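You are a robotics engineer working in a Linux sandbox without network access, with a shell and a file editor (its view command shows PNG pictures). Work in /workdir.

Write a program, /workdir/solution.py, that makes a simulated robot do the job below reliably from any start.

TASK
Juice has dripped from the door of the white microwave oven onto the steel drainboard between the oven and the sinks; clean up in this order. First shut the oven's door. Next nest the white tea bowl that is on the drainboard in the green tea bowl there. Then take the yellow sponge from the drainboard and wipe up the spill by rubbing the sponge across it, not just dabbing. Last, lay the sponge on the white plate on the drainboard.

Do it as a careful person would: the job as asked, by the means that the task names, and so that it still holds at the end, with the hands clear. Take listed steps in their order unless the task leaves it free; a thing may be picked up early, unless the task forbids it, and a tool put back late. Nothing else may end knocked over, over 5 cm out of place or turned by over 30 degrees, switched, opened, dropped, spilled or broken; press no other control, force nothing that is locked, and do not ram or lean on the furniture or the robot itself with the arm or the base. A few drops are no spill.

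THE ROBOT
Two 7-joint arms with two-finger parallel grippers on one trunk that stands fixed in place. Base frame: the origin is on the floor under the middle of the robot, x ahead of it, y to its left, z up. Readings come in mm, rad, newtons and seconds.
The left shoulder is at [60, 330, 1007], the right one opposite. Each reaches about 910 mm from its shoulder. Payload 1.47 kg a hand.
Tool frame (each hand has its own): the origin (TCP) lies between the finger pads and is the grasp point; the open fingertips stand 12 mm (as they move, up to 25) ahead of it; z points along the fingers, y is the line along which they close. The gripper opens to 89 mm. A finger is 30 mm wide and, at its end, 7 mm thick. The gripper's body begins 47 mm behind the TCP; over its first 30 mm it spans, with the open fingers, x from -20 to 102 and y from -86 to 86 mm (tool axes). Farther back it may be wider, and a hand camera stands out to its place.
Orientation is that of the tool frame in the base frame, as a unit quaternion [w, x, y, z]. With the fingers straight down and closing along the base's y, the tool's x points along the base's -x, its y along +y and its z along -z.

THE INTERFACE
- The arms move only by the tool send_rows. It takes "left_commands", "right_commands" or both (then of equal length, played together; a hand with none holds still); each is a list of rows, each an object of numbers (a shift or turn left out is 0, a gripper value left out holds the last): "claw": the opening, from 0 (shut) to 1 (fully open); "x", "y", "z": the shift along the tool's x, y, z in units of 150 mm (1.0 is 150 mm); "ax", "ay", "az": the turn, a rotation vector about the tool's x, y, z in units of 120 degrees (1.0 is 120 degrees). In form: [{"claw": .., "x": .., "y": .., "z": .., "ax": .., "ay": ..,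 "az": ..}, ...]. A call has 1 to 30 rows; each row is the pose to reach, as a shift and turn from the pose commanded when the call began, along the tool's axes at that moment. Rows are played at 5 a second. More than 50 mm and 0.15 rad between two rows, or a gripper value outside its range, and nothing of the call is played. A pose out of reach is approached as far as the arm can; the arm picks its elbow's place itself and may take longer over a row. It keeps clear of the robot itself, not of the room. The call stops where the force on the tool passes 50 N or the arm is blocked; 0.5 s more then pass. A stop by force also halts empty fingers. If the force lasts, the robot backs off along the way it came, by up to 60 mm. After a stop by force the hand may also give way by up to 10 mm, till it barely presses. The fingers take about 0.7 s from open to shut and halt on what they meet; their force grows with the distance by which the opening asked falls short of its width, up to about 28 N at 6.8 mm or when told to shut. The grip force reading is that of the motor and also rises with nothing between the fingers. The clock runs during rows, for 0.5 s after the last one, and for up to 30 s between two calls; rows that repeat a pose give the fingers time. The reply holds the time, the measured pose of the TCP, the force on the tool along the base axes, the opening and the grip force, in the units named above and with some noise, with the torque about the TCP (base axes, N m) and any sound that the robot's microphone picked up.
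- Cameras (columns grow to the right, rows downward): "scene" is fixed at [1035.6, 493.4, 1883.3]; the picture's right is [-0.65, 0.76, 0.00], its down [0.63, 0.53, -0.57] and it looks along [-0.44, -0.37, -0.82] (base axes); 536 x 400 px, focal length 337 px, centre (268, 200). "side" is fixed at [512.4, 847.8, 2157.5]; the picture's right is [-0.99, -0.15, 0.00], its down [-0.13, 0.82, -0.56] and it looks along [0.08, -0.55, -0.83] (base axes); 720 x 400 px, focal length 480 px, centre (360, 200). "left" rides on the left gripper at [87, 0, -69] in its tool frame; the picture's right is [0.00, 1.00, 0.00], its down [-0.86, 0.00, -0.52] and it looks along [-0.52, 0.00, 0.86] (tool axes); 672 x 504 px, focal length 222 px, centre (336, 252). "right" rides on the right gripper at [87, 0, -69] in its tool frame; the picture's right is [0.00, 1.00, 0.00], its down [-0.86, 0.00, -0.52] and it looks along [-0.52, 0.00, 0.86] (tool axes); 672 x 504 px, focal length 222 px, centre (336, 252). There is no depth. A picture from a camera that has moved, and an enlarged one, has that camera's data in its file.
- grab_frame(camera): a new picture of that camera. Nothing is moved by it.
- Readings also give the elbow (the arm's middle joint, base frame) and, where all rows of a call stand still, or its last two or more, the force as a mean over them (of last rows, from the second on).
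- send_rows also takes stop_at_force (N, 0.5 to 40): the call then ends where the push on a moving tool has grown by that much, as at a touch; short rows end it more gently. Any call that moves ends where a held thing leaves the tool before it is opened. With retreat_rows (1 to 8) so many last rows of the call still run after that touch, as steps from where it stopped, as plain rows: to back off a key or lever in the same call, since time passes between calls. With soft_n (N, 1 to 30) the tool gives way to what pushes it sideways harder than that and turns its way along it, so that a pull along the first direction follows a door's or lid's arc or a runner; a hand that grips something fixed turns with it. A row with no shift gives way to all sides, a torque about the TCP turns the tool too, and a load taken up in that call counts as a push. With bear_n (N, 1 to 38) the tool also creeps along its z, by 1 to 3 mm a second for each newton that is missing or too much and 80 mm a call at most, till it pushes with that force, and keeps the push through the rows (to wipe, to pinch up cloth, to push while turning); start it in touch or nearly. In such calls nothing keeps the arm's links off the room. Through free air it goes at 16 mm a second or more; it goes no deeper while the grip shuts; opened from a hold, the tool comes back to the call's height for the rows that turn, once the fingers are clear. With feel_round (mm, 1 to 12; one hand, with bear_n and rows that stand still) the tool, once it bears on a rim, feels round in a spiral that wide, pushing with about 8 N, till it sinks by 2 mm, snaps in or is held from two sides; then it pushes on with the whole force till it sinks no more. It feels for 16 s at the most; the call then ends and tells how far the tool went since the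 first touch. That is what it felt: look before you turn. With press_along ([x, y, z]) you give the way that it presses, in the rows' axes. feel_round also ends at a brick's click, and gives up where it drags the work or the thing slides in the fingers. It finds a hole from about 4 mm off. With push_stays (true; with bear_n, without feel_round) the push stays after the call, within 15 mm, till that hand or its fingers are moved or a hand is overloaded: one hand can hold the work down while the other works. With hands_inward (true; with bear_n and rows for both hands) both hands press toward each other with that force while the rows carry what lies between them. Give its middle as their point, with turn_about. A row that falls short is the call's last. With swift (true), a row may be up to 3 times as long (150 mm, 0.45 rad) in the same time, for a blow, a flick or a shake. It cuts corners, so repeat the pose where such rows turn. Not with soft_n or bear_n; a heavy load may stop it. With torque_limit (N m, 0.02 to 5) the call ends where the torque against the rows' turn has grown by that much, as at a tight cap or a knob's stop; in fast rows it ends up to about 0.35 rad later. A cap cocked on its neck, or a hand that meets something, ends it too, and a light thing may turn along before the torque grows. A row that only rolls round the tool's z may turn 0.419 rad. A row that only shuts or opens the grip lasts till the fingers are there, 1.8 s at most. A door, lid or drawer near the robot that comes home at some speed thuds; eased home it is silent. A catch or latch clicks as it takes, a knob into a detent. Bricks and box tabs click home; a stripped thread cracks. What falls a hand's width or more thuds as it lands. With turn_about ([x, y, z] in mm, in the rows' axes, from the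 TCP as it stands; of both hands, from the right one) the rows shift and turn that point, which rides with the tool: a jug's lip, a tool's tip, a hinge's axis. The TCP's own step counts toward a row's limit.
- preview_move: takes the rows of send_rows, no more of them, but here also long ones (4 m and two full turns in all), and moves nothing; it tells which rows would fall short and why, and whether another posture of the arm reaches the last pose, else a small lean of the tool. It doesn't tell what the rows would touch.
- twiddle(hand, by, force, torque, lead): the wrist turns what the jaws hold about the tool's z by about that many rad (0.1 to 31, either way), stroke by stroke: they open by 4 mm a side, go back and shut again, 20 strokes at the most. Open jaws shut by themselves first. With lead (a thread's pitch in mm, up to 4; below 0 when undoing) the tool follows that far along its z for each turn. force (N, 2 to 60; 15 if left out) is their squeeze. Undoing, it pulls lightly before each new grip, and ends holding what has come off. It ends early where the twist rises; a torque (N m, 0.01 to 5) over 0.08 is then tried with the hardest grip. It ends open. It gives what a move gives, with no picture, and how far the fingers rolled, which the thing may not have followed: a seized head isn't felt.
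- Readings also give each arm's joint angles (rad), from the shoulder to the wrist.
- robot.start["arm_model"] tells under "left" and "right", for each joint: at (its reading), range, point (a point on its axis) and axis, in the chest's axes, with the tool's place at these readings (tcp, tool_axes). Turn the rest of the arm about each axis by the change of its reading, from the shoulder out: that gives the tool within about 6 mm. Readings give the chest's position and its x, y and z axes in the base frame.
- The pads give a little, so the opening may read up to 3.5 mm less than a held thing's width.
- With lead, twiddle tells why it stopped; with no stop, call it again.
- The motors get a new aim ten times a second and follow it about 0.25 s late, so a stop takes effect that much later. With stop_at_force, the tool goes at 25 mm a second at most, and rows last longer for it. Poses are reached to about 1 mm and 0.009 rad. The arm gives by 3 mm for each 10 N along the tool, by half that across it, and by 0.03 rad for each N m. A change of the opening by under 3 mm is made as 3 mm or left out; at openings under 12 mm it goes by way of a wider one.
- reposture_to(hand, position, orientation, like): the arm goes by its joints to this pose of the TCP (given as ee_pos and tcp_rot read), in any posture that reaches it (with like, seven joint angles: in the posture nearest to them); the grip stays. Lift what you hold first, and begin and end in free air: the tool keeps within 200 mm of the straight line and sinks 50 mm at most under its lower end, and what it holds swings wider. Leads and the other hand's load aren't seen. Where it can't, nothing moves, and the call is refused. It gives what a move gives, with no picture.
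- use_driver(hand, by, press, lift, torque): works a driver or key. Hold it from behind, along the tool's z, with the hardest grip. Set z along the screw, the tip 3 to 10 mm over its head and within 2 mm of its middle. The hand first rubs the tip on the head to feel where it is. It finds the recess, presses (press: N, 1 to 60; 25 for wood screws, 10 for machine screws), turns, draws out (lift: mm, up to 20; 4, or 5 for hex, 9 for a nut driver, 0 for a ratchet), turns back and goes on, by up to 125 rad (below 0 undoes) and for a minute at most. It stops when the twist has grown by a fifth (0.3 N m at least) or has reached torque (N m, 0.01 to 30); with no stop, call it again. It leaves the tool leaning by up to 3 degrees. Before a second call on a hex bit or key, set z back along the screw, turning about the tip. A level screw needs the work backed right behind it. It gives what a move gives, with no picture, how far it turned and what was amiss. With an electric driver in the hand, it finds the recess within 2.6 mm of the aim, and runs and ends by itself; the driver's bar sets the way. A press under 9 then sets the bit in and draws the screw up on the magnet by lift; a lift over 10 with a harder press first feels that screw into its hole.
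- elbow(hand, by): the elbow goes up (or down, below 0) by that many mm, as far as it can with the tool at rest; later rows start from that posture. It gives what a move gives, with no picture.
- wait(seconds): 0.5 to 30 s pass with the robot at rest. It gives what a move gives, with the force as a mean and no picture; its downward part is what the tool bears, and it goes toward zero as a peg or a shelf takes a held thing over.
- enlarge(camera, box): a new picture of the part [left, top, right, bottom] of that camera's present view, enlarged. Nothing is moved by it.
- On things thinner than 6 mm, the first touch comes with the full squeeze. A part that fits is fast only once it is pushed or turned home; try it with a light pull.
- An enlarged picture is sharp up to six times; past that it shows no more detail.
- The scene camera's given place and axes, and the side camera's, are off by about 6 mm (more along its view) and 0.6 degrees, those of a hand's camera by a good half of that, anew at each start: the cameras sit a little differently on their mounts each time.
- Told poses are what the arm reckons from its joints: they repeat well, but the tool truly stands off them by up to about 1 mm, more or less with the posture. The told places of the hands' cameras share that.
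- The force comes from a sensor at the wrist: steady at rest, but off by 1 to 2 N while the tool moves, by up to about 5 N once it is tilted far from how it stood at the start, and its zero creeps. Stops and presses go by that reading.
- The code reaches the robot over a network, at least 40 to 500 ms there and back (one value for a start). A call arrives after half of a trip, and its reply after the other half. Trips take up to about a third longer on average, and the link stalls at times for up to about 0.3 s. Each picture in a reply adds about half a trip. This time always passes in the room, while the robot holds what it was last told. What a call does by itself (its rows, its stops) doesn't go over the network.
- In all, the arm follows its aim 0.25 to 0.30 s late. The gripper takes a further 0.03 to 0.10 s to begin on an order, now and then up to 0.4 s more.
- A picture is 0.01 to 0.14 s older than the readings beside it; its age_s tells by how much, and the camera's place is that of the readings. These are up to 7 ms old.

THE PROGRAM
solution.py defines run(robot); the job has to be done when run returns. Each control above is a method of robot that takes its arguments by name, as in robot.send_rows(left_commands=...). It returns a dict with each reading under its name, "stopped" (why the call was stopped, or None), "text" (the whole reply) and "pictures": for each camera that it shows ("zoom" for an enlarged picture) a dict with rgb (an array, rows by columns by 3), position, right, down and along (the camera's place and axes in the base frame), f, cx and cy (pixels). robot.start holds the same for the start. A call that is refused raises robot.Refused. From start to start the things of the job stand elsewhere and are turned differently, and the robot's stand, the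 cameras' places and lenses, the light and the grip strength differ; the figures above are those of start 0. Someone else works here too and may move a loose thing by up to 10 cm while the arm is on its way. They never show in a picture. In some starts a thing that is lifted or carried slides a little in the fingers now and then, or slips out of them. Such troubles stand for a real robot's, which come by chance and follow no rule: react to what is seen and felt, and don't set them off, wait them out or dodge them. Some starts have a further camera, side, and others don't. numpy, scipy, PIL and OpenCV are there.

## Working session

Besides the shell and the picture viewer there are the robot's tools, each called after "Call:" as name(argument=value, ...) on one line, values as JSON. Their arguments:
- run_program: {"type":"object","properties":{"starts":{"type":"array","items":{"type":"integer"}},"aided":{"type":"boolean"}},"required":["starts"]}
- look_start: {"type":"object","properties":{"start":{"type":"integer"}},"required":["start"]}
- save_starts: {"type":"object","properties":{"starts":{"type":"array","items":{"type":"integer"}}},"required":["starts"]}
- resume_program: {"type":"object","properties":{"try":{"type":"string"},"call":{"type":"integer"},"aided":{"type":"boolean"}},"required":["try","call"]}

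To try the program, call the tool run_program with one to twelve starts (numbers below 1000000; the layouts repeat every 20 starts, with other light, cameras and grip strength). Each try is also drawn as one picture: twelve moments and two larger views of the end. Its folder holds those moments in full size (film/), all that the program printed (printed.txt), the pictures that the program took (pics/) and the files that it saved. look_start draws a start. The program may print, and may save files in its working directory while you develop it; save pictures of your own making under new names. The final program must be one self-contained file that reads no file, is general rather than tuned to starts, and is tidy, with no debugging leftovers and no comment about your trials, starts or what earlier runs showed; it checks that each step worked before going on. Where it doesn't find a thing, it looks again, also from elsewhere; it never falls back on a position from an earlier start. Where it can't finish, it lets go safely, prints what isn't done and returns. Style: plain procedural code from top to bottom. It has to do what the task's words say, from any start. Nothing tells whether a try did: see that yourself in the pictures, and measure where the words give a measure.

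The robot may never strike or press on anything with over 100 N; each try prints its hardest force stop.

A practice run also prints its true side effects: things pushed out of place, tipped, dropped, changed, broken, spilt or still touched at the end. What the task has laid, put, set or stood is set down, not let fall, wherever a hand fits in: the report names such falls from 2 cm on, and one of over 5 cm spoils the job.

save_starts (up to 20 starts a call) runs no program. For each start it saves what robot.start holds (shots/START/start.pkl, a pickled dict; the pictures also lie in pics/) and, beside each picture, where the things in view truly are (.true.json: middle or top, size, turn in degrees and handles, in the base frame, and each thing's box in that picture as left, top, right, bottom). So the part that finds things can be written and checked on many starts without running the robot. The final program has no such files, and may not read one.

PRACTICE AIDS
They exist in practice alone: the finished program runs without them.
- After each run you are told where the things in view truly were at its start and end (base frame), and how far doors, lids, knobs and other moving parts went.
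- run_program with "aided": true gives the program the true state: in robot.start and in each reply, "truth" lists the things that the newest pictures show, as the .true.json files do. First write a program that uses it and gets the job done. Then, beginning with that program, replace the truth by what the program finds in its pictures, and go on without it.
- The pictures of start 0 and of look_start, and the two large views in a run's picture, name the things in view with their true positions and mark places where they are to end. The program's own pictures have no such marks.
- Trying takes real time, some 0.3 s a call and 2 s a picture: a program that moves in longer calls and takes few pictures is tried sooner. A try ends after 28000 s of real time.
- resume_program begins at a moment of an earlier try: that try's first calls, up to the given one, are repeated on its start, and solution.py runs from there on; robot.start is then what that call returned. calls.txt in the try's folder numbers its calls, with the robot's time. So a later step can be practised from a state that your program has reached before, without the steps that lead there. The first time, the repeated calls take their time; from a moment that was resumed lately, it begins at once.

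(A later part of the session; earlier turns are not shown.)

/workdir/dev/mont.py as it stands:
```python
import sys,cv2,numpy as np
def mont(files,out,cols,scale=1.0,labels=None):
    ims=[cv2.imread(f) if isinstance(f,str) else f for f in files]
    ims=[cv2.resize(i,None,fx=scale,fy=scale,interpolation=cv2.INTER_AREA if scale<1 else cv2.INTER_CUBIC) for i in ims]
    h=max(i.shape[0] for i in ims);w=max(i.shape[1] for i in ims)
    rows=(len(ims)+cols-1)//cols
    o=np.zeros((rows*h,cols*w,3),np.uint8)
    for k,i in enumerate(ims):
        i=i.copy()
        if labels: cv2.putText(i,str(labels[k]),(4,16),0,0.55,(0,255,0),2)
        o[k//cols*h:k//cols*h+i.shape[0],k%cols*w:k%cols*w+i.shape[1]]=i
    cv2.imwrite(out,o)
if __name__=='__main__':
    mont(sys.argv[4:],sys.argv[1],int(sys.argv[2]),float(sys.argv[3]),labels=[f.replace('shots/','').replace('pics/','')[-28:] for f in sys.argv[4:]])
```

```bash
cd /workdir && cat src/6_nest.py && cat src/8_run.py
```

```text
# ---------------------------------------------------------------- step 2: the bowls

def rim_grip(rim, heading, roll):
    """The pose that pinches a bowl's near wall, with the camera at the side."""
    axes = aim(heading, BOWL_WALL_LEAN, roll)
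    return rim - (BOWL_RADIUS - 1.5) * towards(heading) + (RIM_GRIP_DEPTH - fingertip(0)) * axes[:, 2], axes


def best_rim_grip(kitchen, rim, rolls, besides):
    """The heading and roll with the most room and reach for a grip on a rim at this place."""
    def merit(choice):
        target = rim_grip(rim, *choice)
        room = clearance(kitchen, points_at(target, hand_shape(RIM_GRIP_GAP)), besides)
        return min(room, 25) + min(reach_to_spare(target), 15) - 0.1 * abs(choice[0] - radial) + 0.02 * choice[1]

    radial = heading_of(rim - LEFT_SHOULDER)
    return max(lattice(radial + np.arange(-60, 61, 10), rolls), key=merit)


def holds_bowl():
    return 1.2 < readings["left_finger_gap"] < 12.0


def take_bowl(robot, kitchen, rolls):
    """Pinch the white bowl's wall and lift it a little. Gives the hand's roll, or None if it is not held."""
    for _ in range(4):
        kitchen["white"] = spot(kitchen["white"], RIM_Z)
        heading, roll = best_rim_grip(kitchen, kitchen["white"], rolls, ("white",))
        travel(robot, backed(rim_grip(kitchen["white"], heading, roll), 70), RIM_GRIP_GAP)
        first = see_rim(look(robot), kitchen, "white")
        if first is not None and first > 15:
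            continue
        go(robot, "left", backed(rim_grip(kitchen["white"], heading, roll), RIM_GRIP_DEPTH + 12), step=15)
        moved = see_rim(look(robot), kitchen, "white")
        if moved is None:
            return None
        if moved < 8:
            grip = rim_grip(kitchen["white"], heading, roll)
            if move(robot, "left", backed(grip, RIM_GRIP_DEPTH + 6), grip, step=6, stop_at_force=4):
                return None
            set_gap(robot, 0)
            if holds_bowl():
                move(robot, "left", shifted(grip, (CARRY_RISE + 3) * UP), step=8)
            kitchen["white"] = None
            return roll if holds_bowl() else None
    return None


def held_rim(picture):
    """The held bowl's rim: its middle and its axis in the tool frame. None if it is not seen or has slid far."""
    position, axes = pose("left")
    nominal = rim_grip(np.zeros(3), 0, 90 * np.sign(-axes[2, 1]))
    middle, upright = -nominal[0] @ nominal[1], UP @ nominal[1]
    tips, guesses = fingertip(0) * UP, []
    for nod, swing, slide in lattice(np.arange(-16, 17, 4), np.arange(-20, 21, 4), np.arange(0, 17, 4)):
        turn = Rotation.from_rotvec([nod, swing, 0], degrees=True)
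        place = position + axes @ (tips + turn.apply(middle - tips + slide * UP))
        guesses.append([*place, *np.degrees(np.cross(UP, axes @ turn.apply(upright))[:2])])
    outlines = np.array([rim_outline(guess, BOWL_RADIUS, 36) for guess in guesses])
    match = edge_match([picture], outlines[:, 0], outlines[:, 1], 3.0)
    fits = [fit_rim([picture], guesses[k], BOWL_RADIUS, [5] * 5) for k in np.argsort(-match)[:6]]
    rim, quality = max(fits, key=lambda fit: fit[1])
    held = (rim[:3] - position) @ axes, rim_axes(rim)[:, 2] @ axes
    depth = (held[0] - tips) @ held[1]
    print("DBG held", np.round(rim, 1), round(quality, 2), "off", held[0] - middle, readings["left_finger_gap"], "depth", round(depth, 1))
    if quality < 0.65 or abs(depth - RIM_GRIP_DEPTH + 3) > 7 or not holds_bowl():
        return None
    hide_bowl(picture, rim)
    return held


def rim_pose(held, place, heading, roll):
    """The pose that has the held rim at this place: level, or leaning as little as the arm's reach needs."""
    axes = aim(heading, BOWL_WALL_LEAN, roll)
    level = Rotation.from_rotvec(np.cross(axes @ held[1], UP)).as_matrix() @ axes
    for lean in range(12):
        axes = Rotation.from_rotvec(-lean * towards(heading + 90), degrees=True).as_matrix() @ level
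        target = place - axes @ held[0], axes
        if arm_span(target) < LONGEST_SPAN:
            break
    return target


def bowl_shape(held):
    """Points on the outside of the gripper and the held bowl, in the tool frame."""
    across = np.cross(held[1], [1, 0, 0])
    ring = towards(np.arange(0, 360, 30.0)) @ np.array([np.cross(across, held[1]), across, held[1]])
    profile = ((BOWL_RADIUS, 0), (46, 25), (24, BOWL_HEIGHT))
    return np.vstack([hand_shape(0), *(held[0] + radius * ring - drop * held[1] for radius, drop in profile)])


def beside_green(kitchen, held, roll):
    """A pose with the held bowl over clear steel next to the green one, which the camera sees past it."""
    here, shape = points_at(pose("left"), held[0][None])[0], bowl_shape(held)
    radial, choices = heading_of(kitchen["green"] - LEFT_SHOULDER), []
    low, high = board_bounds(kitchen["oven"]) + [[40], [-40]]
    for bearing, turn in lattice(np.arange(-90, 91, 10), np.arange(-45, 46, 15)):
        place = spot(kitchen["green"] - 142 * towards(radial + bearing), RIM_Z + CARRY_RISE)
        target = rim_pose(held, place, radial + turn, roll)
        hidden = max(0, abs((bearing - turn) * np.sign(roll) + 15) - 40)
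        off_board = np.abs(place[:2] - np.clip(place[:2], low, high)).max()
        merit = min(clearance(kitchen, points_at(target, shape), ("plate",)), 22) + min(reach_to_spare(target), 10)
        on_plate = 0 if kitchen["plate"] is None else max(0, PLATE_RADIUS + 65 - apart(place, kitchen["plate"]))
        choices.append((merit - hidden - off_board - on_plate - 0.04 * apart(place, here) - 0.05 * abs(turn), target))
    return max(choices, key=lambda choice: choice[0])[1]


def lower_into_green(robot, kitchen, held, heading, roll):
    """Lower the held bowl till it sits, or till the outer finger is just above the green bowl's rim."""
    inside = rim_pose(held, kitchen["green"] + NEST_STEP * UP, heading, roll)
    lowest = points_at(inside, lattice([-15, 15], [-9, 9], [fingertip(0)]))[:, 2].min()
    inside = shifted(inside, max(RIM_Z + 1.5 - lowest, 0) * UP)
    move(robot, "left", (spot(inside[0], pose("left")[0][2]), inside[1]), inside, step=5, stop_at_force=2.5)
    print("DBG inside", pose("left")[0], inside[0], force("left"))


def set_bowl_in(robot, kitchen, roll):
    """Bring the held bowl over the green one and lower it in; if that goes amiss, stand it on the board again."""
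    held = held_rim(look(robot))
    for _ in range(4):
        if held is None or carry(robot, kitchen, bowl_shape(held), beside_green(kitchen, held, roll)):
            break
        beside, picture = pose("left"), look(robot)
        held = held_rim(picture)
        moved = None if held is None else see_rim(picture, kitchen, "green")
        if moved is None:
            break
        if moved > 20:
            continue
        heading = best_rim_grip(kitchen, kitchen["green"] + 30 * UP, [roll], ("green",))[0]
        over = rim_pose(held, kitchen["green"] + (BOWL_HEIGHT + CARRY_RISE) * UP, heading, roll)
        raised = spot(beside[0], over[0][2]), beside[1]
        stopped = move(robot, "left", raised, over, step=25)
        if not holds_bowl():
            return
        picture = look(robot)
        held_now = held_rim(picture)
        moved = 0.0 if held_now is None else see_rim(picture, kitchen, "green")
        if not stopped and moved is not None and moved < 20:
            lower_into_green(robot, kitchen, held_now or held, heading, roll)
            return
        move(robot, "left", shifted(pose("left"), 20 * UP), shifted(raised, 20 * UP), step=25)
        held = held_rim(look(robot))
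    if holds_bowl():
        lower(robot, RIM_Z)


def lower(robot, z):
    """Lower what the left hand holds till it stands, with the TCP going down to this height at most."""
    position, axes = pose("left")
    move(robot, "left", (spot(position, z), axes), step=4, stop_at_force=2.5)


def release_bowl(robot):
    """Open the fingers a little and draw them out along the wall."""
    set_gap(robot, max(17, readings["left_finger_gap"]))
    go(robot, "left", backed(pose("left"), 24), step=6)
    go(robot, "left", backed(pose("left"), 45), step=20)


def bowls_nested(robot, kitchen):
    """Look the board over. Tells whether the bowls are nested; if they are not, both have been found."""
    survey(robot, kitchen, "green")
    if not kitchen["nested"] and kitchen["white"] is None:
        survey(robot, kitchen, "white", "green")
    return kitchen["nested"]


def nest_bowls(robot, kitchen):
    hand_rolls = [(90, -90), (90, -90), (-90,), (90,), (90, -90), (-90,)]
    while not bowls_nested(robot, kitchen):
        if not hand_rolls:
            raise Unfinished("the white bowl could not be set in the green one")
        roll = take_bowl(robot, kitchen, hand_rolls.pop(0))
        if roll is not None:
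            set_bowl_in(robot, kitchen, roll)
            kitchen["bare green"] = spot(kitchen["green"], kitchen["bare green"][2])
        release_bowl(robot)
        print("DBG true", [(t["centre"], t["tilt"]) for t in readings.get("truth", []) if t["name"] == "tea bowl" and t["centre"][0] < 950])
# ---------------------------------------------------------------- the job

def let_go(robot, kitchen):
    """Set down what the left hand still holds, and take both hands clear."""
    for hand in ("left", "right"):
        try:
            if hand == "left" and holds_bowl():
                lower(robot, RIM_Z)
                release_bowl(robot)
            elif hand == "left" and holds_sponge():
                release_sponge(robot, kitchen)
            if np.linalg.norm(pose(hand)[0] - PARKED[hand]) > 20:
                park(robot, hand)
        except (Unfinished, robot.Refused) as reason:
            print(f"The {hand} hand could not be taken clear: {reason}")


def attempt(robot, kitchen, step):
    """Do a step; if it breaks off, take the hands clear and begin it once more."""
    try:
        step(robot, kitchen)
    except (Unfinished, robot.Refused) as reason:
        print(f"Beginning the step again: {reason}")
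        let_go(robot, kitchen)
        step(robot, kitchen)


def run(robot):
    note(robot.start)
    kitchen = dict.fromkeys(("oven", "white", "green", "bare green", "plate", "sponge", "spill", "juice"))
    kitchen.update(others=[], nested=False)
    to_do = ["shut the oven's door", "nest the tea bowls", "wipe up the juice and lay the sponge on the plate"]
    try:
        calibrate(robot, "right")
        calibrate(robot, "left")
        for step in (shut_door, nest_bowls, wipe_and_lay):
            attempt(robot, kitchen, step)
            print("Done:", to_do.pop(0))
    except (Unfinished, robot.Refused) as reason:
        print(f"Not done: {'; '.join(to_do)} ({reason})")
    let_go(robot, kitchen)
```

```bash
cd /workdir && cat src/1_head.py src/2_motion.py src/3_vision.py
```

```text
"""Shut the oven, nest the tea bowls, wipe up the juice and lay the sponge on the plate.

Lengths are in mm, angles in degrees and forces in N, all in the base frame.
The right hand shuts the door, the left hand does the rest. Things are found with the hand cameras.
"""
import cv2
import numpy as np
from scipy import ndimage, optimize
from scipy.spatial.transform import Rotation

# Measures of the kitchen's things.
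BOARD_Z = 850.0
OVEN_TOP_Z, OVEN_WIDTH, OVEN_DEPTH = 1072.0, 458.0, 320.0
DOOR_WIDTH, DOOR_THICKNESS = 343.0, 28.0
BOARD_FROM_HINGE = np.array([[-235.0, 45.0], [255.0, 668.0]])  # clear steel, short of the sink and the bottles
BOWL_RADIUS, BOWL_HEIGHT, BOWL_WALL_LEAN, NEST_STEP = 55.5, 53.0, 22.0, 12.0
RIM_Z = BOARD_Z + BOWL_HEIGHT
PLATE_RADIUS, PLATE_HEIGHT, PLATE_FLOOR = 97.0, 28.0, 11.0
SPONGE_SIZE = np.array([96.0, 61.0, 35.0])

# Measures of the robot.
FULL_GAP = 89.0
LEFT_SHOULDER = np.array([60.0, 330.0, 1007.0])
PARKED = {"left": np.array([420.0, 200.0, 1220.0]), "right": np.array([400.0, -450.0, 1220.0])}
EASY_SPAN, LONGEST_SPAN = (215.0, 638.0), 643.0  # from the shoulder to the wrist
WRIST_BEHIND, WRIST_ASIDE = 247.0, 76.0  # from the TCP to the wrist

# Choices of the method.
TRAVEL_Z = 985.0  # at this height the empty hand passes over everything on the drainboard
CARRY_RISE = 16.0
RIM_GRIP_DEPTH, RIM_GRIP_GAP = 17.0, 32.0
SQUEEZE_GAP = 40.0
PRESS_GAP, PRESS_TILT = 40.0, 48.0
NIB_ABOVE_FLOOR = 11.0  # of the fingertips' lower corners in a grip on the sponge
# Views of the oven: x, y, z and tilt.
OVEN_VIEWS = ((500, -330, 1250, 38), (480, -200, 1290, 38), (480, -470, 1290, 38), (420, -330, 1330, 45))
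# Pairs of views of the drainboard: x, y from the board's middle, z, heading and tilt.
SURVEY_VIEWS = (((450, -80, 1100, 0, 55), (530, 90, 1180, 0, 38)),
                ((520, -150, 1190, 10, 38), (630, 20, 1150, 0, 30)),
                ((470, 170, 1120, -15, 52), (590, -60, 1230, 0, 35)))

UP = np.array([0.0, 0.0, 1.0])


class Unfinished(Exception):
    """A step cannot be completed."""


# ---------------------------------------------------------------- geometry

def towards(heading):
    """The level unit vector with this heading."""
    angle = np.radians(heading)
    return np.stack([np.cos(angle), np.sin(angle), np.zeros_like(angle)], -1)


def heading_of(vector):
    return float(np.degrees(np.arctan2(vector[1], vector[0])))


def spot(place, z):
    return np.array([place[0], place[1], z], float)


def apart(a, b):
    """The level distance between two places."""
    return np.linalg.norm(np.asarray(a)[..., :2] - np.asarray(b)[..., :2], axis=-1)


def spin(angle):
    return Rotation.from_euler("z", angle, degrees=True).as_matrix()


def aim(heading, tilt, roll=0.0):
    """Tool axes for fingers tilted from straight down toward a heading; without roll the camera is on top."""
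    tilted = Rotation.from_euler("ZY", [heading, -tilt], degrees=True).as_matrix()
    return tilted @ np.diag([1.0, -1.0, -1.0]) @ spin(roll)


def fingertip(gap):
    """How far the fingertips stand ahead of the TCP; they swing on 55 mm links."""
    return float(np.sqrt(55.0 ** 2 - (gap / 2 - 9.0) ** 2)) - 30.0


def lattice(*axes):
    return np.stack(np.meshgrid(*axes, indexing="ij"), -1).reshape(-1, len(axes)).astype(float)



# ---------------------------------------------------------------- moving

readings = {}
camera_offsets = {}


def note(reply):
    """Keep a reply's readings. Gives the reason if the call was stopped."""
    readings.update(reply)
    dbg_truth(reply)  # DBG
    return reply["stopped"]


def pose(hand):
    w, x, y, z = readings[hand + "_tcp_rot"]
    return np.array(readings[hand + "_ee_pos"], float), Rotation.from_quat([x, y, z, w]).as_matrix()


def force(hand):
    return np.array(readings[hand + "_contact_force"], float)


def row(shift, turn=(0, 0, 0), gap=None):
    """A row for a shift (mm) and a turn (rad) along the tool's axes."""
    values = [*np.divide(shift, 150), *np.divide(turn, np.radians(120))]
    command = dict(zip(("x", "y", "z", "ax", "ay", "az"), map(float, values)))
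    return command if gap is None else dict(command, claw=float(gap / FULL_GAP))


def send(robot, hand, rows, **options):
    return note(robot.send_rows(**{hand + "_commands": rows}, **options))


def between(start, end, step, turn, least=1):
    """Poses along the straight way from one pose to another, at most a step (mm) and a turn apart."""
    shift, twist = end[0] - start[0], Rotation.from_matrix(start[1].T @ end[1]).as_rotvec()
    count = int(max(np.linalg.norm(shift) / step, np.degrees(np.linalg.norm(twist)) / turn)) + least
    return [(start[0] + shift * part, start[1] @ Rotation.from_rotvec(twist * part).as_matrix())
            for part in np.arange(1, count + 1) / count]


def along(start, targets, step, turn):
    """Poses along the straight ways from a pose through each of the targets."""
    poses = [start]
    for target in targets:
        poses += between(poses[-1], target, step, turn)
    return poses[1:]


def move(robot, hand, *targets, step=42.0, turn=7.5, gap=None, **options):
    """Take the tool along straight lines through these poses. Gives the reason if it was stopped."""
    poses = along(pose(hand), targets, step, turn)
    if hand == "left":
        poses = [within_reach(target) for target in poses]
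    while poses:
        position, axes = pose(hand)
        poses = along((position, axes), poses, step, turn)
        batch, poses = poses[:20], poses[20:]
        rows = [row(axes.T @ (p - position), Rotation.from_matrix(axes.T @ a).as_rotvec(), gap) for p, a in batch]
        stopped = send(robot, hand, rows, **options)
        if stopped:
            print("DBG stopped", stopped, pose(hand)[0], force(hand))
            return stopped
        if "short by" in readings["text"]: print("DBG fell short", [l for l in readings["text"].splitlines() if "short by" in l])
        if np.linalg.norm(pose(hand)[0] - batch[-1][0]) > 25:
            print("DBG short", pose(hand)[0], batch[-1][0])
            return "out of reach"
    return None


def go(robot, hand, *targets, **options):
    """A move through free air, which has to arrive."""
    stopped = move(robot, hand, *targets, **options)
    if stopped:
        raise Unfinished(f"the {hand} hand was stopped on its way ({stopped})")


def set_gap(robot, gap):
    send(robot, "left", [row((0, 0, 0), gap=gap)] * 3)


def shifted(target, shift):
    return target[0] + shift, target[1]


def backed(target, distance):
    """The pose drawn back along the fingers."""
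    return shifted(target, -distance * target[1][:, 2])


def look(robot, hand="left"):
    picture = robot.grab_frame(camera=hand)["pictures"][hand]
    offset = pose(hand)[1] @ camera_offsets.get(hand, np.zeros(3))
    return prepare(dict(picture, position=picture["position"] + offset), pose(hand), readings[hand + "_finger_gap"])


def calibrate(robot, hand):
    """Open the fingers and measure on them how the hand's camera sits; against another background if need be."""
    for rise in (0, 40, 40):
        go(robot, hand, *[shifted(pose(hand), rise * UP)] * 3, gap=FULL_GAP)
        offset = camera_offset(look(robot, hand), *pose(hand))
        if offset is not None:
            camera_offsets[hand] = offset
            return


def park(robot, hand, roll=0.0):
    """Raise the empty hand clear of the counter, and roll it the way that the wrist has room for."""
    position, axes = pose(hand)
    sense = np.sign(robot.start["arm_model"][hand]["axis"][6][2])
    wrist = np.degrees(readings[hand + "_joint angles"][6])
    heading = heading_of(axes[:, 1]) + 90
    twist = min(-roll - heading + np.arange(-720, 721, 360), key=lambda angle: abs(wrist + sense * angle))
    way = [(spot(position, max(position[2], 1150 if position[0] < 560 else 1000)), axes)]
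    if abs(twist) > 100:
        way += [(PARKED[hand], aim(heading + twist * part, 0)) for part in (0.33, 0.67)]
    go(robot, hand, *way, (PARKED[hand], aim(0, 20, roll)), gap=FULL_GAP if roll else 0)


def travel(robot, target, gap):
    """Take the empty left hand to a pose, over everything on the drainboard."""
    position, axes = pose("left")
    if apart(position, target[0]) < 25 and abs(position[2] - target[0][2]) < 25:
        go(robot, "left", target, gap=gap)
    else:
        go(robot, "left", (spot(position, max(position[2], TRAVEL_Z)), axes),
           (spot(target[0], max(target[0][2], TRAVEL_Z)), target[1]), target, gap=gap)


# ---------------------------------------------------------------- room to move

def arm_span(target):
    """The distance from the left shoulder to the wrist at this pose, or at each of many."""
    position, axes = target
    to_flange = position - WRIST_BEHIND * axes[..., 2] - LEFT_SHOULDER
    ahead = (to_flange * axes[..., 2]).sum(-1)
    across = np.sqrt(np.maximum((to_flange ** 2).sum(-1) - ahead ** 2, 0))
    return np.hypot(ahead, across - WRIST_ASIDE)


def reach_to_spare(target):
    """How much farther the left arm could stretch or fold with ease."""
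    span = arm_span(target)
    return np.minimum(EASY_SPAN[1] - span, span - EASY_SPAN[0])


def within_reach(target):
    """The left hand's pose, drawn in toward the shoulder if the arm cannot stretch that far."""
    position, axes = target
    outward = (position - LEFT_SHOULDER) * [1, 1, 0] / apart(position, LEFT_SHOULDER)[..., None]
    for _ in range(4):
        position = position - outward * np.maximum(arm_span((position, axes)) - LONGEST_SPAN, 0)[..., None]
    return position, axes


def hand_shape(gap):
    """Points on the outside of the gripper, in the tool frame."""
    half, tip = gap / 2, fingertip(gap)
    ring = 46 * towards(np.arange(0, 360, 45.0))
    return np.vstack([lattice([-15, 15], [-half - 7, half + 7], [tip, tip - 20]),
                      lattice([-15, 15], [-half - 22, half + 22], [tip - 40]),
                      lattice([-20, 20], np.linspace(-1, 1, 7) * (half + 42), [-47, -77]),
                      lattice([60, 102], [-30, 30], [-47, -90]),
                      *(ring - back * UP for back in (80, 130, 180))])


def points_at(target, shape):
    """Where points of the tool frame are at this pose, or at each of many."""
    return target[0][..., None, :] + shape @ np.swapaxes(target[1], -1, -2)


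def clearance(kitchen, points, besides=()):
    """How far these points keep off the oven, the bottles' ledge and the things, besides the named ones."""
    x, y, z = np.moveaxis(points, -1, 0)
    hinge = kitchen["oven"]
    gaps = [np.max([hinge[0] - x, y - hinge[1], z - OVEN_TOP_Z], axis=0), board_bounds(hinge)[1][0] - x]
    posts = [(rim, BOWL_RADIUS, rim[2]) for rim in kitchen["others"]]
    for name, radius in (("white", BOWL_RADIUS), ("green", BOWL_RADIUS), ("plate", PLATE_RADIUS)):
        if kitchen.get(name) is not None and name not in besides:
            posts.append((kitchen[name], radius, kitchen[name][2]))
    if kitchen.get("sponge") is not None and "sponge" not in besides:
        centre, axes = kitchen["sponge"]
        posts += [(centre + offset * axes[:, 0], 40.0, 2 * centre[2] - BOARD_Z) for offset in (-22, 22)]
    gaps += [np.maximum(apart(points, place) - radius, z - top) for place, radius, top in posts]
    return np.min(gaps, axis=(0, -1))


def carry(robot, kitchen, shape, target):
    """Take a load to a pose without raising it more than needed: straight, round the things or else over them."""
    start = pose("left")
    low, high = board_bounds(kitchen["oven"]) + [[50], [-50]]
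    straight = between(start, target, 1e6, 1e6, least=2)[0]
    corners = np.vstack([straight[0], lattice(np.arange(low[0], high[0], 30), np.arange(low[1], high[1], 30), [0])])
    corners[:, 2] = max(start[0][2], target[0][2])
    detours = apart(corners, start[0]) + apart(corners, target[0]) - apart(start[0], target[0])
    ends = [(end[0], clearance(kitchen, points_at(end, shape)) - 2) for end in (start, target)]
    for rise in range(0, 130, 15):
        for corner in corners[np.argsort(detours)[:(detours < 220).sum()]]:
            way = [shifted(stop, rise * UP) for stop in (start, (corner, straight[1]), target)] + [target]
            poses = within_reach(tuple(map(np.array, zip(*along(start, way, 20, 10)))))
            needed = np.minimum(*(room + 0.15 * apart(poses[0], place) for place, room in ends)).clip(max=18)
            if (clearance(kitchen, points_at(poses, shape)) >= needed).all() and reach_to_spare(poses).min() > -15:
                print("DBG carry", rise, np.round(corner), np.round(target[0]))
                return move(robot, "left", *way, step=25)
    return "no clear way"
# ---------------------------------------------------------------- pictures

def project(picture, points):
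    """Pixels and depths of points."""
    offset = points - picture["position"]
    depth = offset @ picture["along"]
    flat = np.stack([offset @ picture["right"], offset @ picture["down"]], -1) / np.maximum(depth, 1.0)[..., None]
    return picture["f"] * flat + [picture["cx"], picture["cy"]], depth


def unproject(picture, pixels, z):
    """Where the rays through these pixels meet the height z."""
    flat = (np.asarray(pixels, float) - [picture["cx"], picture["cy"]]) / picture["f"]
    rays = picture["along"] + flat[..., :1] * picture["right"] + flat[..., 1:] * picture["down"]
    return picture["position"] + rays * (z - picture["position"][2]) / np.minimum(rays[..., 2:], -1e-3)


def sample(image, pixels):
    """The image's values at these pixels; zero outside it."""
    column, row = np.floor(pixels[..., 0]).astype(int), np.floor(pixels[..., 1]).astype(int)
    inside = (column >= 0) & (column < image.shape[1]) & (row >= 0) & (row < image.shape[0])
    values = image[row * inside, column * inside]
    return values * inside.reshape(inside.shape + (1,) * (image.ndim - 2))


def hide(picture, points):
    """Leave out of the picture what a convex solid with these corners covers."""
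    pixels, depth = project(picture, points)
    if (depth > 5).all():
        cv2.fillConvexPoly(picture["free"], cv2.convexHull(np.round(pixels).astype(np.int32)), 0)


def prepare(picture, pose, gap):
    """Add to a hand camera's picture its colours, its edges and the part that the gripper leaves free."""
    rgb = cv2.GaussianBlur(np.asarray(picture["rgb"], np.float32) / 255, (0, 0), 0.9)
    light = rgb.mean(-1)
    middling = (light > 0.15) & (light < 0.85)
    rgb = np.clip(rgb / np.median(rgb[middling] / light[middling, None], axis=0), 0, 1)  # without the colour cast
    lab = cv2.cvtColor(rgb, cv2.COLOR_RGB2Lab)
    detail = lab - 0.7 * cv2.GaussianBlur(lab, (0, 0), 5)
    slope = np.stack([cv2.Sobel(detail, cv2.CV_32F, 1, 0), cv2.Sobel(detail, cv2.CV_32F, 0, 1)], -1) / 8
    channel = np.linalg.norm(slope, axis=-1).argmax(-1)
    slope = np.take_along_axis(slope, channel[..., None, None], 2)[:, :, 0]
    picture = dict(picture, rgb=rgb, lab=lab, slope=slope, free=np.zeros(lab.shape[:2], np.uint8))
< truncated lines 339-373 >
...normals[..., 1], normals[..., 0])) / 22.5).astype(int) % 8
        column, row = (pixels[..., 0] * visible).astype(int), (pixels[..., 1] * visible).astype(int)
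        miss = picture["edge_distance"][row, column, way] / np.maximum(slack / np.maximum(scale, 0.01), 2.5)
        hits += (np.clip(1 - miss ** 2, 0, 1) * visible).sum(-1)
        seen += visible.sum(-1)
    return hits / np.maximum(seen, in_view * points.shape[-2])


def best_shifts(pictures, outline, shifts, slack):
    """The edge match of an outline at each of many shifts."""
    points, tangents = outline
    return np.concatenate([edge_match(pictures, shifts[k:k + 2000, None] + points, tangents, slack)
                           for k in range(0, len(shifts), 2000)])


def nearest_edges(picture, outline, reach):
    """For the points of an outline, the strongest edge within reach (mm) across it."""
    pixels, normals, scale, visible = outline_in(picture, *outline)
    steps = np.linspace(-1, 1, 25)
    offsets = np.maximum(reach / np.maximum(scale, 0.01), 2.5)[:, None] * steps
    probes = pixels[:, None] + offsets[..., None] * normals[:, None]
    where = [probes[..., 1] - 0.5, probes[..., 0] - 0.5]
    slope = np.stack([ndimage.map_coordinates(picture["slope"][..., k], where, order=1) for k in (0, 1)], -1)
    across = np.abs((slope * normals[:, None]).sum(-1))
    across *= (across > 0.85 * np.linalg.norm(slope, axis=-1)) * (1 - 0.5 * steps ** 2)
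    best = np.arange(len(pixels)), across.argmax(1)
    found = visible & (across[best] > 0.7) & (np.abs(steps[best[1]]) < 1)
    close = np.exp(-0.5 * (offsets[best] / np.maximum(1.2 / np.maximum(scale, 0.01), 1.0)) ** 2)
    return {"picture": picture, "found": found, "pixels": probes[best][found], "normals": normals[found],
            "hits": (close * found).sum(), "seen": visible.sum()}


def fit_outline(pictures, shape, guess, spread, reaches=(7, 4, 2.5)):
    """Pull the outline shape(values) onto the nearby edges. Gives the values and a quality from 0 to 1."""
    guess = np.array(guess, float)
    values = guess
    for reach in reaches:
        targets = [nearest_edges(picture, shape(values), reach) for picture in pictures]

        def misses(candidate):
            points = shape(candidate)[0]
            gaps = [((project(t["picture"], points[t["found"]])[0] - t["pixels"]) * t["normals"]).sum(-1)
                    for t in targets]
            return np.concatenate(gaps + [(candidate - guess) / spread])

        values = optimize.least_squares(misses, values, loss="soft_l1", f_scale=0.7, x_scale=spread).x
    outline = shape(values)
    targets = [nearest_edges(picture, outline, 3.5) for picture in pictures]
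    return values, sum(t["hits"] for t in targets) / max(sum(t["seen"] for t in targets), 0.4 * len(outline[0]))


def line_outline(lines, spacing):
    """Points along straight lines, with their tangents."""
    points, tangents = [], []
    for start, end in np.array(lines, float):
        length = np.linalg.norm(end - start)
        count = max(2, round(length / spacing))
        points += [start + (end - start) * (k + 0.5) / count for k in range(count)]
        tangents += [(end - start) / length] * count
    return np.array(points), np.array(tangents)


def finger_outline(shift):
    """The edges of the fully open fingers as the hand camera sees them, in the tool frame."""
    half, tip = FULL_GAP / 2, fingertip(FULL_GAP)
    lines = [((-15, half, tip - 3), (-15, half, tip - 33)), ((-12, half, tip), (12, half, tip)),
             ((15, half + 1, tip), (15, half + 6, tip)), ((15, half + 7, tip - 2), (15, half + 7.5, tip - 13))]
    points, tangents = line_outline(np.vstack([lines, np.multiply(lines, [1, -1, 1])]), 1.5)
    return points + shift, tangents


def camera_offset(picture, position, axes):
    """How far a hand camera sits off its told place, in the tool frame, from a picture of the open fingers."""
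    pictures = [dict(picture, position=(picture["position"] - position) @ axes, free=np.ones_like(picture["free"]),
                     **{key: picture[key] @ axes for key in ("right", "down", "along")})]
    shifts = lattice(*[np.arange(-15, 15.1, 1.5)] * 3)
    match = best_shifts(pictures, finger_outline(0), shifts, 1.8)
    fits = [fit_outline(pictures, finger_outline, shifts[k], [5, 5, 5], (1.5, 1)) for k in np.argsort(-match)[:5]]
    shift, quality = max(fits, key=lambda fit: fit[1])
    print("DBG camera", np.round(-shift, 1), round(quality, 2), round(match.max(), 2))
    return -shift if quality > 0.7 else None


# ---------------------------------------------------------------- finding the oven

def top_outline(lines):
    return line_outline([(spot(start, OVEN_TOP_Z), spot(end, OVEN_TOP_Z)) for start, end in lines], 12)


OVEN_BODY = top_outline([((32, 2), (OVEN_DEPTH, 2)), ((0, -OVEN_WIDTH), (OVEN_DEPTH, -OVEN_WIDTH)),
                         ((32, 0), (32, -OVEN_WIDTH)), ((0, -DOOR_WIDTH - 3), (0, -OVEN_WIDTH))])
OVEN_DOOR = top_outline([((0, 0), (0, -DOOR_WIDTH)), ((DOOR_THICKNESS, 0), (DOOR_THICKNESS, -DOOR_WIDTH)),
                         ((0, -DOOR_WIDTH), (DOOR_THICKNESS, -DOOR_WIDTH)), ((0, 0), (DOOR_THICKNESS, 0))])


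def placed(outline, place, yaw):
    return outline[0] @ spin(yaw).T + spot(place, 0), outline[1] @ spin(yaw).T


def oven_outline(oven):
    """The top edges of an oven given as hinge x, hinge y, yaw, the door's opening and the top's rise."""
    body, door = placed(OVEN_BODY, oven, oven[2]), placed(OVEN_DOOR, oven, oven[2] - oven[3])
    return np.vstack([body[0], door[0]]) + oven[4] * UP, np.vstack([body[1], door[1]])


def find_oven(picture):
    """The oven as a plain white top with the right edges, and the door along its own edges; else None."""
    plain_white = (picture["lab"][..., 0] > 45) & (np.hypot(picture["lab"][..., 1], picture["lab"][..., 2]) < 25)
    plain_white = plain_white & (picture["edge_distance"].min(-1) > 2) & (picture["free"] > 0)
    top = lattice(np.linspace(55, 190, 4), np.linspace(-30, 30 - OVEN_WIDTH, 8), [OVEN_TOP_Z])
    places = lattice(np.arange(540, 900, 7), np.arange(-600, 300, 7), [0])
    guesses = []
    for yaw in np.arange(-15, 16, 2.5):
        shifts = places[sample(plain_white, project(picture, places[:, None] + top @ spin(yaw).T)[0]).mean(1) > 0.6]
        if len(shifts):
            match = best_shifts([picture], placed(OVEN_BODY, (0, 0), yaw), shifts, 9.0)
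            guesses += [(match[k], *shifts[k, :2], yaw) for k in np.argsort(-match)[:4]]
    fits = []
    for _, *body in sorted(guesses, reverse=True)[:8]:
        body = fit_outline([picture], lambda v: placed(OVEN_BODY, v, v[2]), body, [20, 20, 5])[0]
        opening = max(np.arange(0, 100, 0.5),
                      key=lambda a: edge_match([picture], *placed(OVEN_DOOR, body, body[2] - a), 6.0))
        oven, quality = fit_outline([picture], oven_outline, [*body, opening, 0], [20, 20, 5, 5, 4])
        door = [part[len(OVEN_BODY[0]):] for part in oven_outline(oven)]
        if quality > 0.5 and edge_match([picture], *door, 4.0, in_view=0.8) > 0.4:
            fits.append((quality, oven))
    print("DBG oven", [(np.round(f[1], 1), round(f[0], 2)) for f in sorted(fits, key=lambda fit: -fit[0])[:1]])
    return max(fits, key=lambda fit: fit[0])[1] if fits else None


def board_bounds(oven):
    """The lowest and highest x and y of the clear part of the drainboard."""
    return oven[:2] + BOARD_FROM_HINGE


# ---------------------------------------------------------------- finding bowls and the plate

def rim_axes(rim):
    """The axes of a rim given as x, y, z and, if it leans, its turns about x and y."""
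    return Rotation.from_rotvec([*rim[3:], 0], degrees=True).as_matrix() if len(rim) > 3 else np.eye(3)


def rim_outline(rim, radius, count=72):
    angles, axes = np.linspace(0, 360, count, endpoint=False), rim_axes(rim)
    return np.asarray(rim[:3]) + radius * towards(angles) @ axes.T, towards(angles + 90) @ axes.T


def fit_rim(pictures, guess, radius, spread, reaches=(7, 4, 2.5)):
    return fit_outline(pictures, lambda rim: rim_outline(rim, radius), guess, spread, reaches)


def find_rims(pictures, radius, heights, bounds, least_quality=0.55):
    """The level rims of this radius within the bounds, at about one of the heights, the clearest first."""
    shifts = lattice(np.arange(bounds[0][0], bounds[1][0], 5), np.arange(bounds[0][1], bounds[1][1], 5), heights)
    match = best_shifts(pictures, rim_outline((0, 0, 0), radius, 32), shifts, 7.0)
    fits = []
    while match.max() > 0.55 and len(fits) < 18:
        guess = shifts[match.argmax()]
        match[np.linalg.norm(shifts - guess, axis=1) < 11] = 0
        match[(apart(shifts, guess) < 25) & (shifts[:, 2] == guess[2])] = 0
        fits.append(fit_rim(pictures, guess, radius, [20, 20, 8 if len(pictures) > 1 else 0.3]))
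    rims = []
    for rim, quality in sorted(fits, key=lambda fit: -fit[1]):
        if quality > least_quality and all(apart(rim, other) > radius for other in rims):
            print("DBG rim", radius, np.round(rim, 1), round(quality, 2))
            rims.append(rim)
    return rims


def hide_bowl(picture, rim):
    axes, ways = rim_axes(rim), towards(np.arange(0, 360, 15.0))
    rings = [(radius + 4) * ways - drop * UP for radius, drop in ((BOWL_RADIUS, -2), (46, 25), (28, BOWL_HEIGHT))]
    hide(picture, rim[:3] + np.vstack(rings) @ axes.T)


def greenness(pictures, rim):
    """How green the outer wall under a rim is, about 0 for a white one; None if too little of it is in view."""
    ways = towards(np.arange(0, 360, 5.0))
    shape = np.vstack([radius * ways - drop * UP for radius, drop in ((52, 11), (50, 16), (48, 21), (45, 26))])
    normals = np.tile(0.88 * ways - 0.47 * UP, (4, 1))
    colours = []
    for picture in pictures:
        wall = fit_rim([picture], rim[:3], BOWL_RADIUS, [4, 4, 4])[0] + shape
        view = picture["position"] - wall
        pixels, depth = project(picture, wall)
        facing = (normals * view).sum(-1) > 0.2 * np.linalg.norm(view, axis=-1)
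        colours.append(sample(picture["rgb"], pixels[facing & (depth > 20) & (sample(picture["free"], pixels) > 0)]))
    colours = np.vstack(colours)
    if len(colours) < 25:
        return None
    red, green, blue = (colours / (colours.mean(1, keepdims=True) + 0.02)).T
    return float(np.percentile(green - np.maximum(red, blue), 75))


# ---------------------------------------------------------------- finding the sponge and the spill

def sponge_corners(centre, axes, margin=0.0):
    """The corners of the sponge's bevelled block."""
    half, signs = SPONGE_SIZE / 2 + margin, lattice([-1, 1], [-1, 1], [-1, 1])
    return centre + np.vstack([signs * (half - bevel) for bevel in 3.0 * (1 - np.eye(3))]) @ axes.T


def yellow_of(picture):
    red, green, blue = np.moveaxis(picture["rgb"], -1, 0)
    return (green - blue > 0.4 * green) & (green > 0.22) & (np.abs(red - green) < 0.5 * (green - blue))


def sponge_outline(picture, bounds):
    """The largest yellow patch over the board: its middle, and how far it reaches in the directions not cut off."""
    yellow = ndimage.binary_opening(yellow_of(picture) & (picture["free"] > 0), iterations=2)
    labels, count = ndimage.label(yellow)
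    best_area, best = 1500.0, None
    for label in range(1, count + 1):
        pixels = np.argwhere(labels == label)[:, ::-1] + 0.5
        middle = unproject(picture, pixels.mean(0), BOARD_Z + 25)
        area = len(pixels) * (project(picture, middle)[1] / picture["f"]) ** 2
        if area > best_area and (middle[:2] > bounds[0] - 20).all() and (middle[:2] < bounds[1] + 20).all():
            best_area, best = area, (middle, pixels)
    if best is None:
        return None
    middle, pixels = best
    ways = towards(np.arange(0, 360, 10.0))[:, :2]
    reach = pixels @ ways.T
    whole = sample(ndimage.binary_erosion(picture["free"], iterations=4), pixels[reach.argmax(0)])
    return {"picture": picture, "middle": middle, "ways": ways[whole], "reach": reach.max(0)[whole] + 0.3}


def find_sponge(pictures, bounds, floor_at):
    """The sponge's centre and axes (length, width, thickness): lying flat if that fits, else any way. Or None."""
    views = [view for view in (sponge_outline(picture, bounds) for picture in pictures) if view]
    views = [view for view in views if len(view["ways"]) >= 22]
    if not views:
        return None
    middle = np.mean([view["middle"] for view in views], axis=0)
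    floor = floor_at(middle)

    def axes_of(values):
        return Rotation.from_euler("ZYX", values[3:], degrees=True).as_matrix()

    def misses(values):
        corners, gaps = sponge_corners(values[:3], axes_of(values)), []
        for view in views:
            pixels, depth = project(view["picture"], corners)
            gaps.append(((pixels @ view["ways"].T).max(0) - view["reach"]) * depth.mean() / view["picture"]["f"])
        return np.concatenate(gaps)

    def best_fit(rolls, slack):
        spread, fits = np.array([100, 100, slack, 100, slack, slack]), []
        for yaw, roll in lattice(np.arange(0, 180, 30), rolls):
            guess = np.array([*middle[:2], floor + SPONGE_SIZE[1 if roll == 90 else 2] / 2, yaw, 0, roll])
            fit = optimize.least_squares(lambda v: np.append(misses(v), (v - guess) / spread), guess, max_nfev=25)
            fits.append((float(np.sqrt(np.mean(misses(fit.x) ** 2))), fit.x))
        return min(fits, key=lambda fit: fit[0])

    error, values = best_fit([0], 0.05)
    print("DBG sponge", np.round(values, 1), round(error, 2), [len(view["ways"]) for view in views])
    if error > 3.0 and len(views) > 1:
        free_error, free_values = best_fit([-40, 0, 40, 90], 5.0)
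        print("DBG sponge free", np.round(free_values, 1), round(free_error, 2))
        if free_error < 0.7 * error:
            error, values = free_error, free_values
    return (values[:3], axes_of(values)) if error < 4.5 else None


def juice_in(picture, places):
    """For places on the board: whether each shows juice, and whether it is in view and free of glare."""
    pixels, depth = project(picture, places)
    red, green, blue = np.moveaxis(sample(picture["rgb"], pixels), -1, 0)
    visible = (sample(picture["free"], pixels) > 0) & (depth > 20)
    warmth = (red - blue) / (red + 0.05)
    orange = (red - green > 0.25 * (red - blue)) & (red - green < 0.8 * (red - blue))
    return visible & orange & (warmth > np.where(red > 0.85, 0.1, 0.2)), visible & (blue < 0.9)


def cells(bounds):
    """A grid of places on the board, 2 mm apart."""
    xs, ys = (np.arange(low, high, 2.0) for low, high in zip(*bounds))
    return lattice(xs, ys, [BOARD_Z]).reshape(len(xs), len(ys), 3)


def find_spill(picture, bounds):
    """The patches of juice within the bounds, each as an array of places."""
    places = cells(bounds)
    labels, count = ndimage.label(juice_in(picture, places)[0])
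    return [places[labels == label] for label in range(1, count + 1) if (labels == label).sum() >= 3]
```

```bash
cd /workdir && ls runs/024_start217 runs/024_start217/pics && cat runs/024_start217/printed.txt && cat runs/024_start217/calls.txt | head -80; ls dev
```

```text
runs/024_start217:
calls.txt
film
film.png
pics
printed.txt
solution.py

runs/024_start217/pics:
000_left.json
000_left.png
000_right.json
000_right.png
000_scene.json
000_scene.png
000_side.json
000_side.png
002_right.json
002_right.png
004_left.json
004_left.png
009_right.json
009_right.png
031_right.json
031_right.png
036_left.json
036_left.png
043_left.json
043_left.png
045_left.json
045_left.png
048_left.json
048_left.png
050_left.json
050_left.png
055_left.json
055_left.png
057_left.json
057_left.png
060_left.json
060_left.png
068_left.json
068_left.png
070_left.json
070_left.png
073_left.json
073_left.png
075_left.json
075_left.png
078_left.json
078_left.png
080_left.json
080_left.png
083_left.json
083_left.png
085_left.json
085_left.png
089_left.json
089_left.png
091_left.json
091_left.png
094_left.json
094_left.png
096_left.json
096_left.png
098_left.json
098_left.png
101_left.json
101_left.png
103_left.json
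103_left.png
105_left.json
105_left.png
Done: shut the oven's door
Beginning the step again: not found: white
Not done: nest the tea bowls; wipe up the juice and lay the sponge on the plate (not found: white)
1 1.2 s send_rows
2 1.4 s grab_frame
3 3.1 s send_rows
4 3.2 s grab_frame
5 8.3 s send_rows
6 10.3 s send_rows
7 11.8 s send_rows
8 11.9 s grab_frame
9 15.4 s send_rows
10 22.3 s send_rows
11 23.6 s send_rows
12 24.9 s send_rows
13 26.1 s send_rows
14 27.4 s send_rows
15 28.6 s send_rows
16 29.9 s send_rows
17 31.1 s send_rows
18 32.4 s send_rows
19 33.6 s send_rows
20 34.9 s send_rows
21 36.1 s send_rows
22 37.4 s send_rows
23 39.0 s send_rows
24 40.9 s send_rows
25 41.0 s grab_frame
26 43.5 s send_rows
27 45.0 s send_rows
28 47.8 s send_rows
29 48.0 s grab_frame
30 49.5 s send_rows
31 54.1 s send_rows
32 57.2 s send_rows
33 59.2 s send_rows
34 59.4 s grab_frame
35 61.7 s send_rows
36 61.9 s grab_frame
37 67.4 s send_rows
38 67.5 s grab_frame
39 69.0 s send_rows
40 69.2 s grab_frame
41 71.4 s send_rows
42 73.1 s send_rows
43 74.3 s send_rows
44 74.5 s grab_frame
45 77.1 s send_rows
46 77.2 s grab_frame
47 80.2 s send_rows
48 80.3 s grab_frame
49 83.5 s send_rows
50 85.2 s send_rows
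51 86.9 s send_rows
52 88.3 s send_rows
53 92.6 s send_rows
54 92.8 s grab_frame
55 95.1 s send_rows
56 95.2 s grab_frame
57 98.1 s send_rows
58 98.2 s grab_frame
59 100.5 s send_rows
60 100.6 s grab_frame
61 103.7 s send_rows
62 103.8 s grab_frame
63 106.2 s send_rows
64 106.3 s grab_frame
65 109.4 s send_rows
66 109.5 s grab_frame
67 112.3 s send_rows
68 112.5 s grab_frame
69 115.1 s send_rows
70 117.4 s send_rows
71 117.5 s grab_frame
72 119.8 s send_rows
73 120.0 s grab_frame
74 122.9 s send_rows
75 123.1 s grab_frame
76 125.4 s send_rows
77 125.5 s grab_frame
78 128.6 s send_rows
79 128.8 s grab_frame
80 131.2 s send_rows
ba.py
ba015.png
base.py
build.py
dbg.py
e1.py
e2.py
e3.py
e4.py
e5.py
e6.py
fault.py
final_v1.py
final_v2.py
lint.py
m1.png
m2.png
mock.py
mont.py
nowipe.py
sl.sh
slide.py
solution_fault_014.py
src_before_tidy
stats.py
summ.py
t.py
t110.py
tlean.py
tv.py
util.py
```

```bash
cd /workdir && python3 dev/ba.py dev/ba024.png runs/024_start21*; python3 dev/ba.py dev/ba016.png runs/016_start11*; cat dev/build.py; cat dev/ba.py
```

```text
import sys,glob,re
final='final' in sys.argv
parts=[open(f).read().strip('\n') for f in sorted(glob.glob('src/[1-9]_*.py'))]
text='\n\n\n'.join(parts)+'\n'
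if final:
    text=''.join(l for l in text.splitlines(True) if 'DBG' not in l)
else:
    text+=open('dev/dbg.py').read()
    for a in sys.argv[1:]: text+='\n'+open(a).read()
open('solution.py','w').write(text)
compile(text,'solution.py','exec'); print(len(text.splitlines()),'lines')
import sys,glob,cv2,re
sys.path.insert(0,'dev')
from mont import mont
ims=[];labs=[]
for d in sys.argv[2:]:
    L=sorted(glob.glob(d+'/pics/*_left.png'),key=lambda f:int(f.split('/')[-1].split('_')[0]))
    for f,t in ((L[4],'before'),(L[-1],'after')):
        ims.append(cv2.imread(f)[20:300,130:550]); labs.append(d.split('start')[-1]+' '+t)
mont(ims,sys.argv[1],4,1.0,labs)
```

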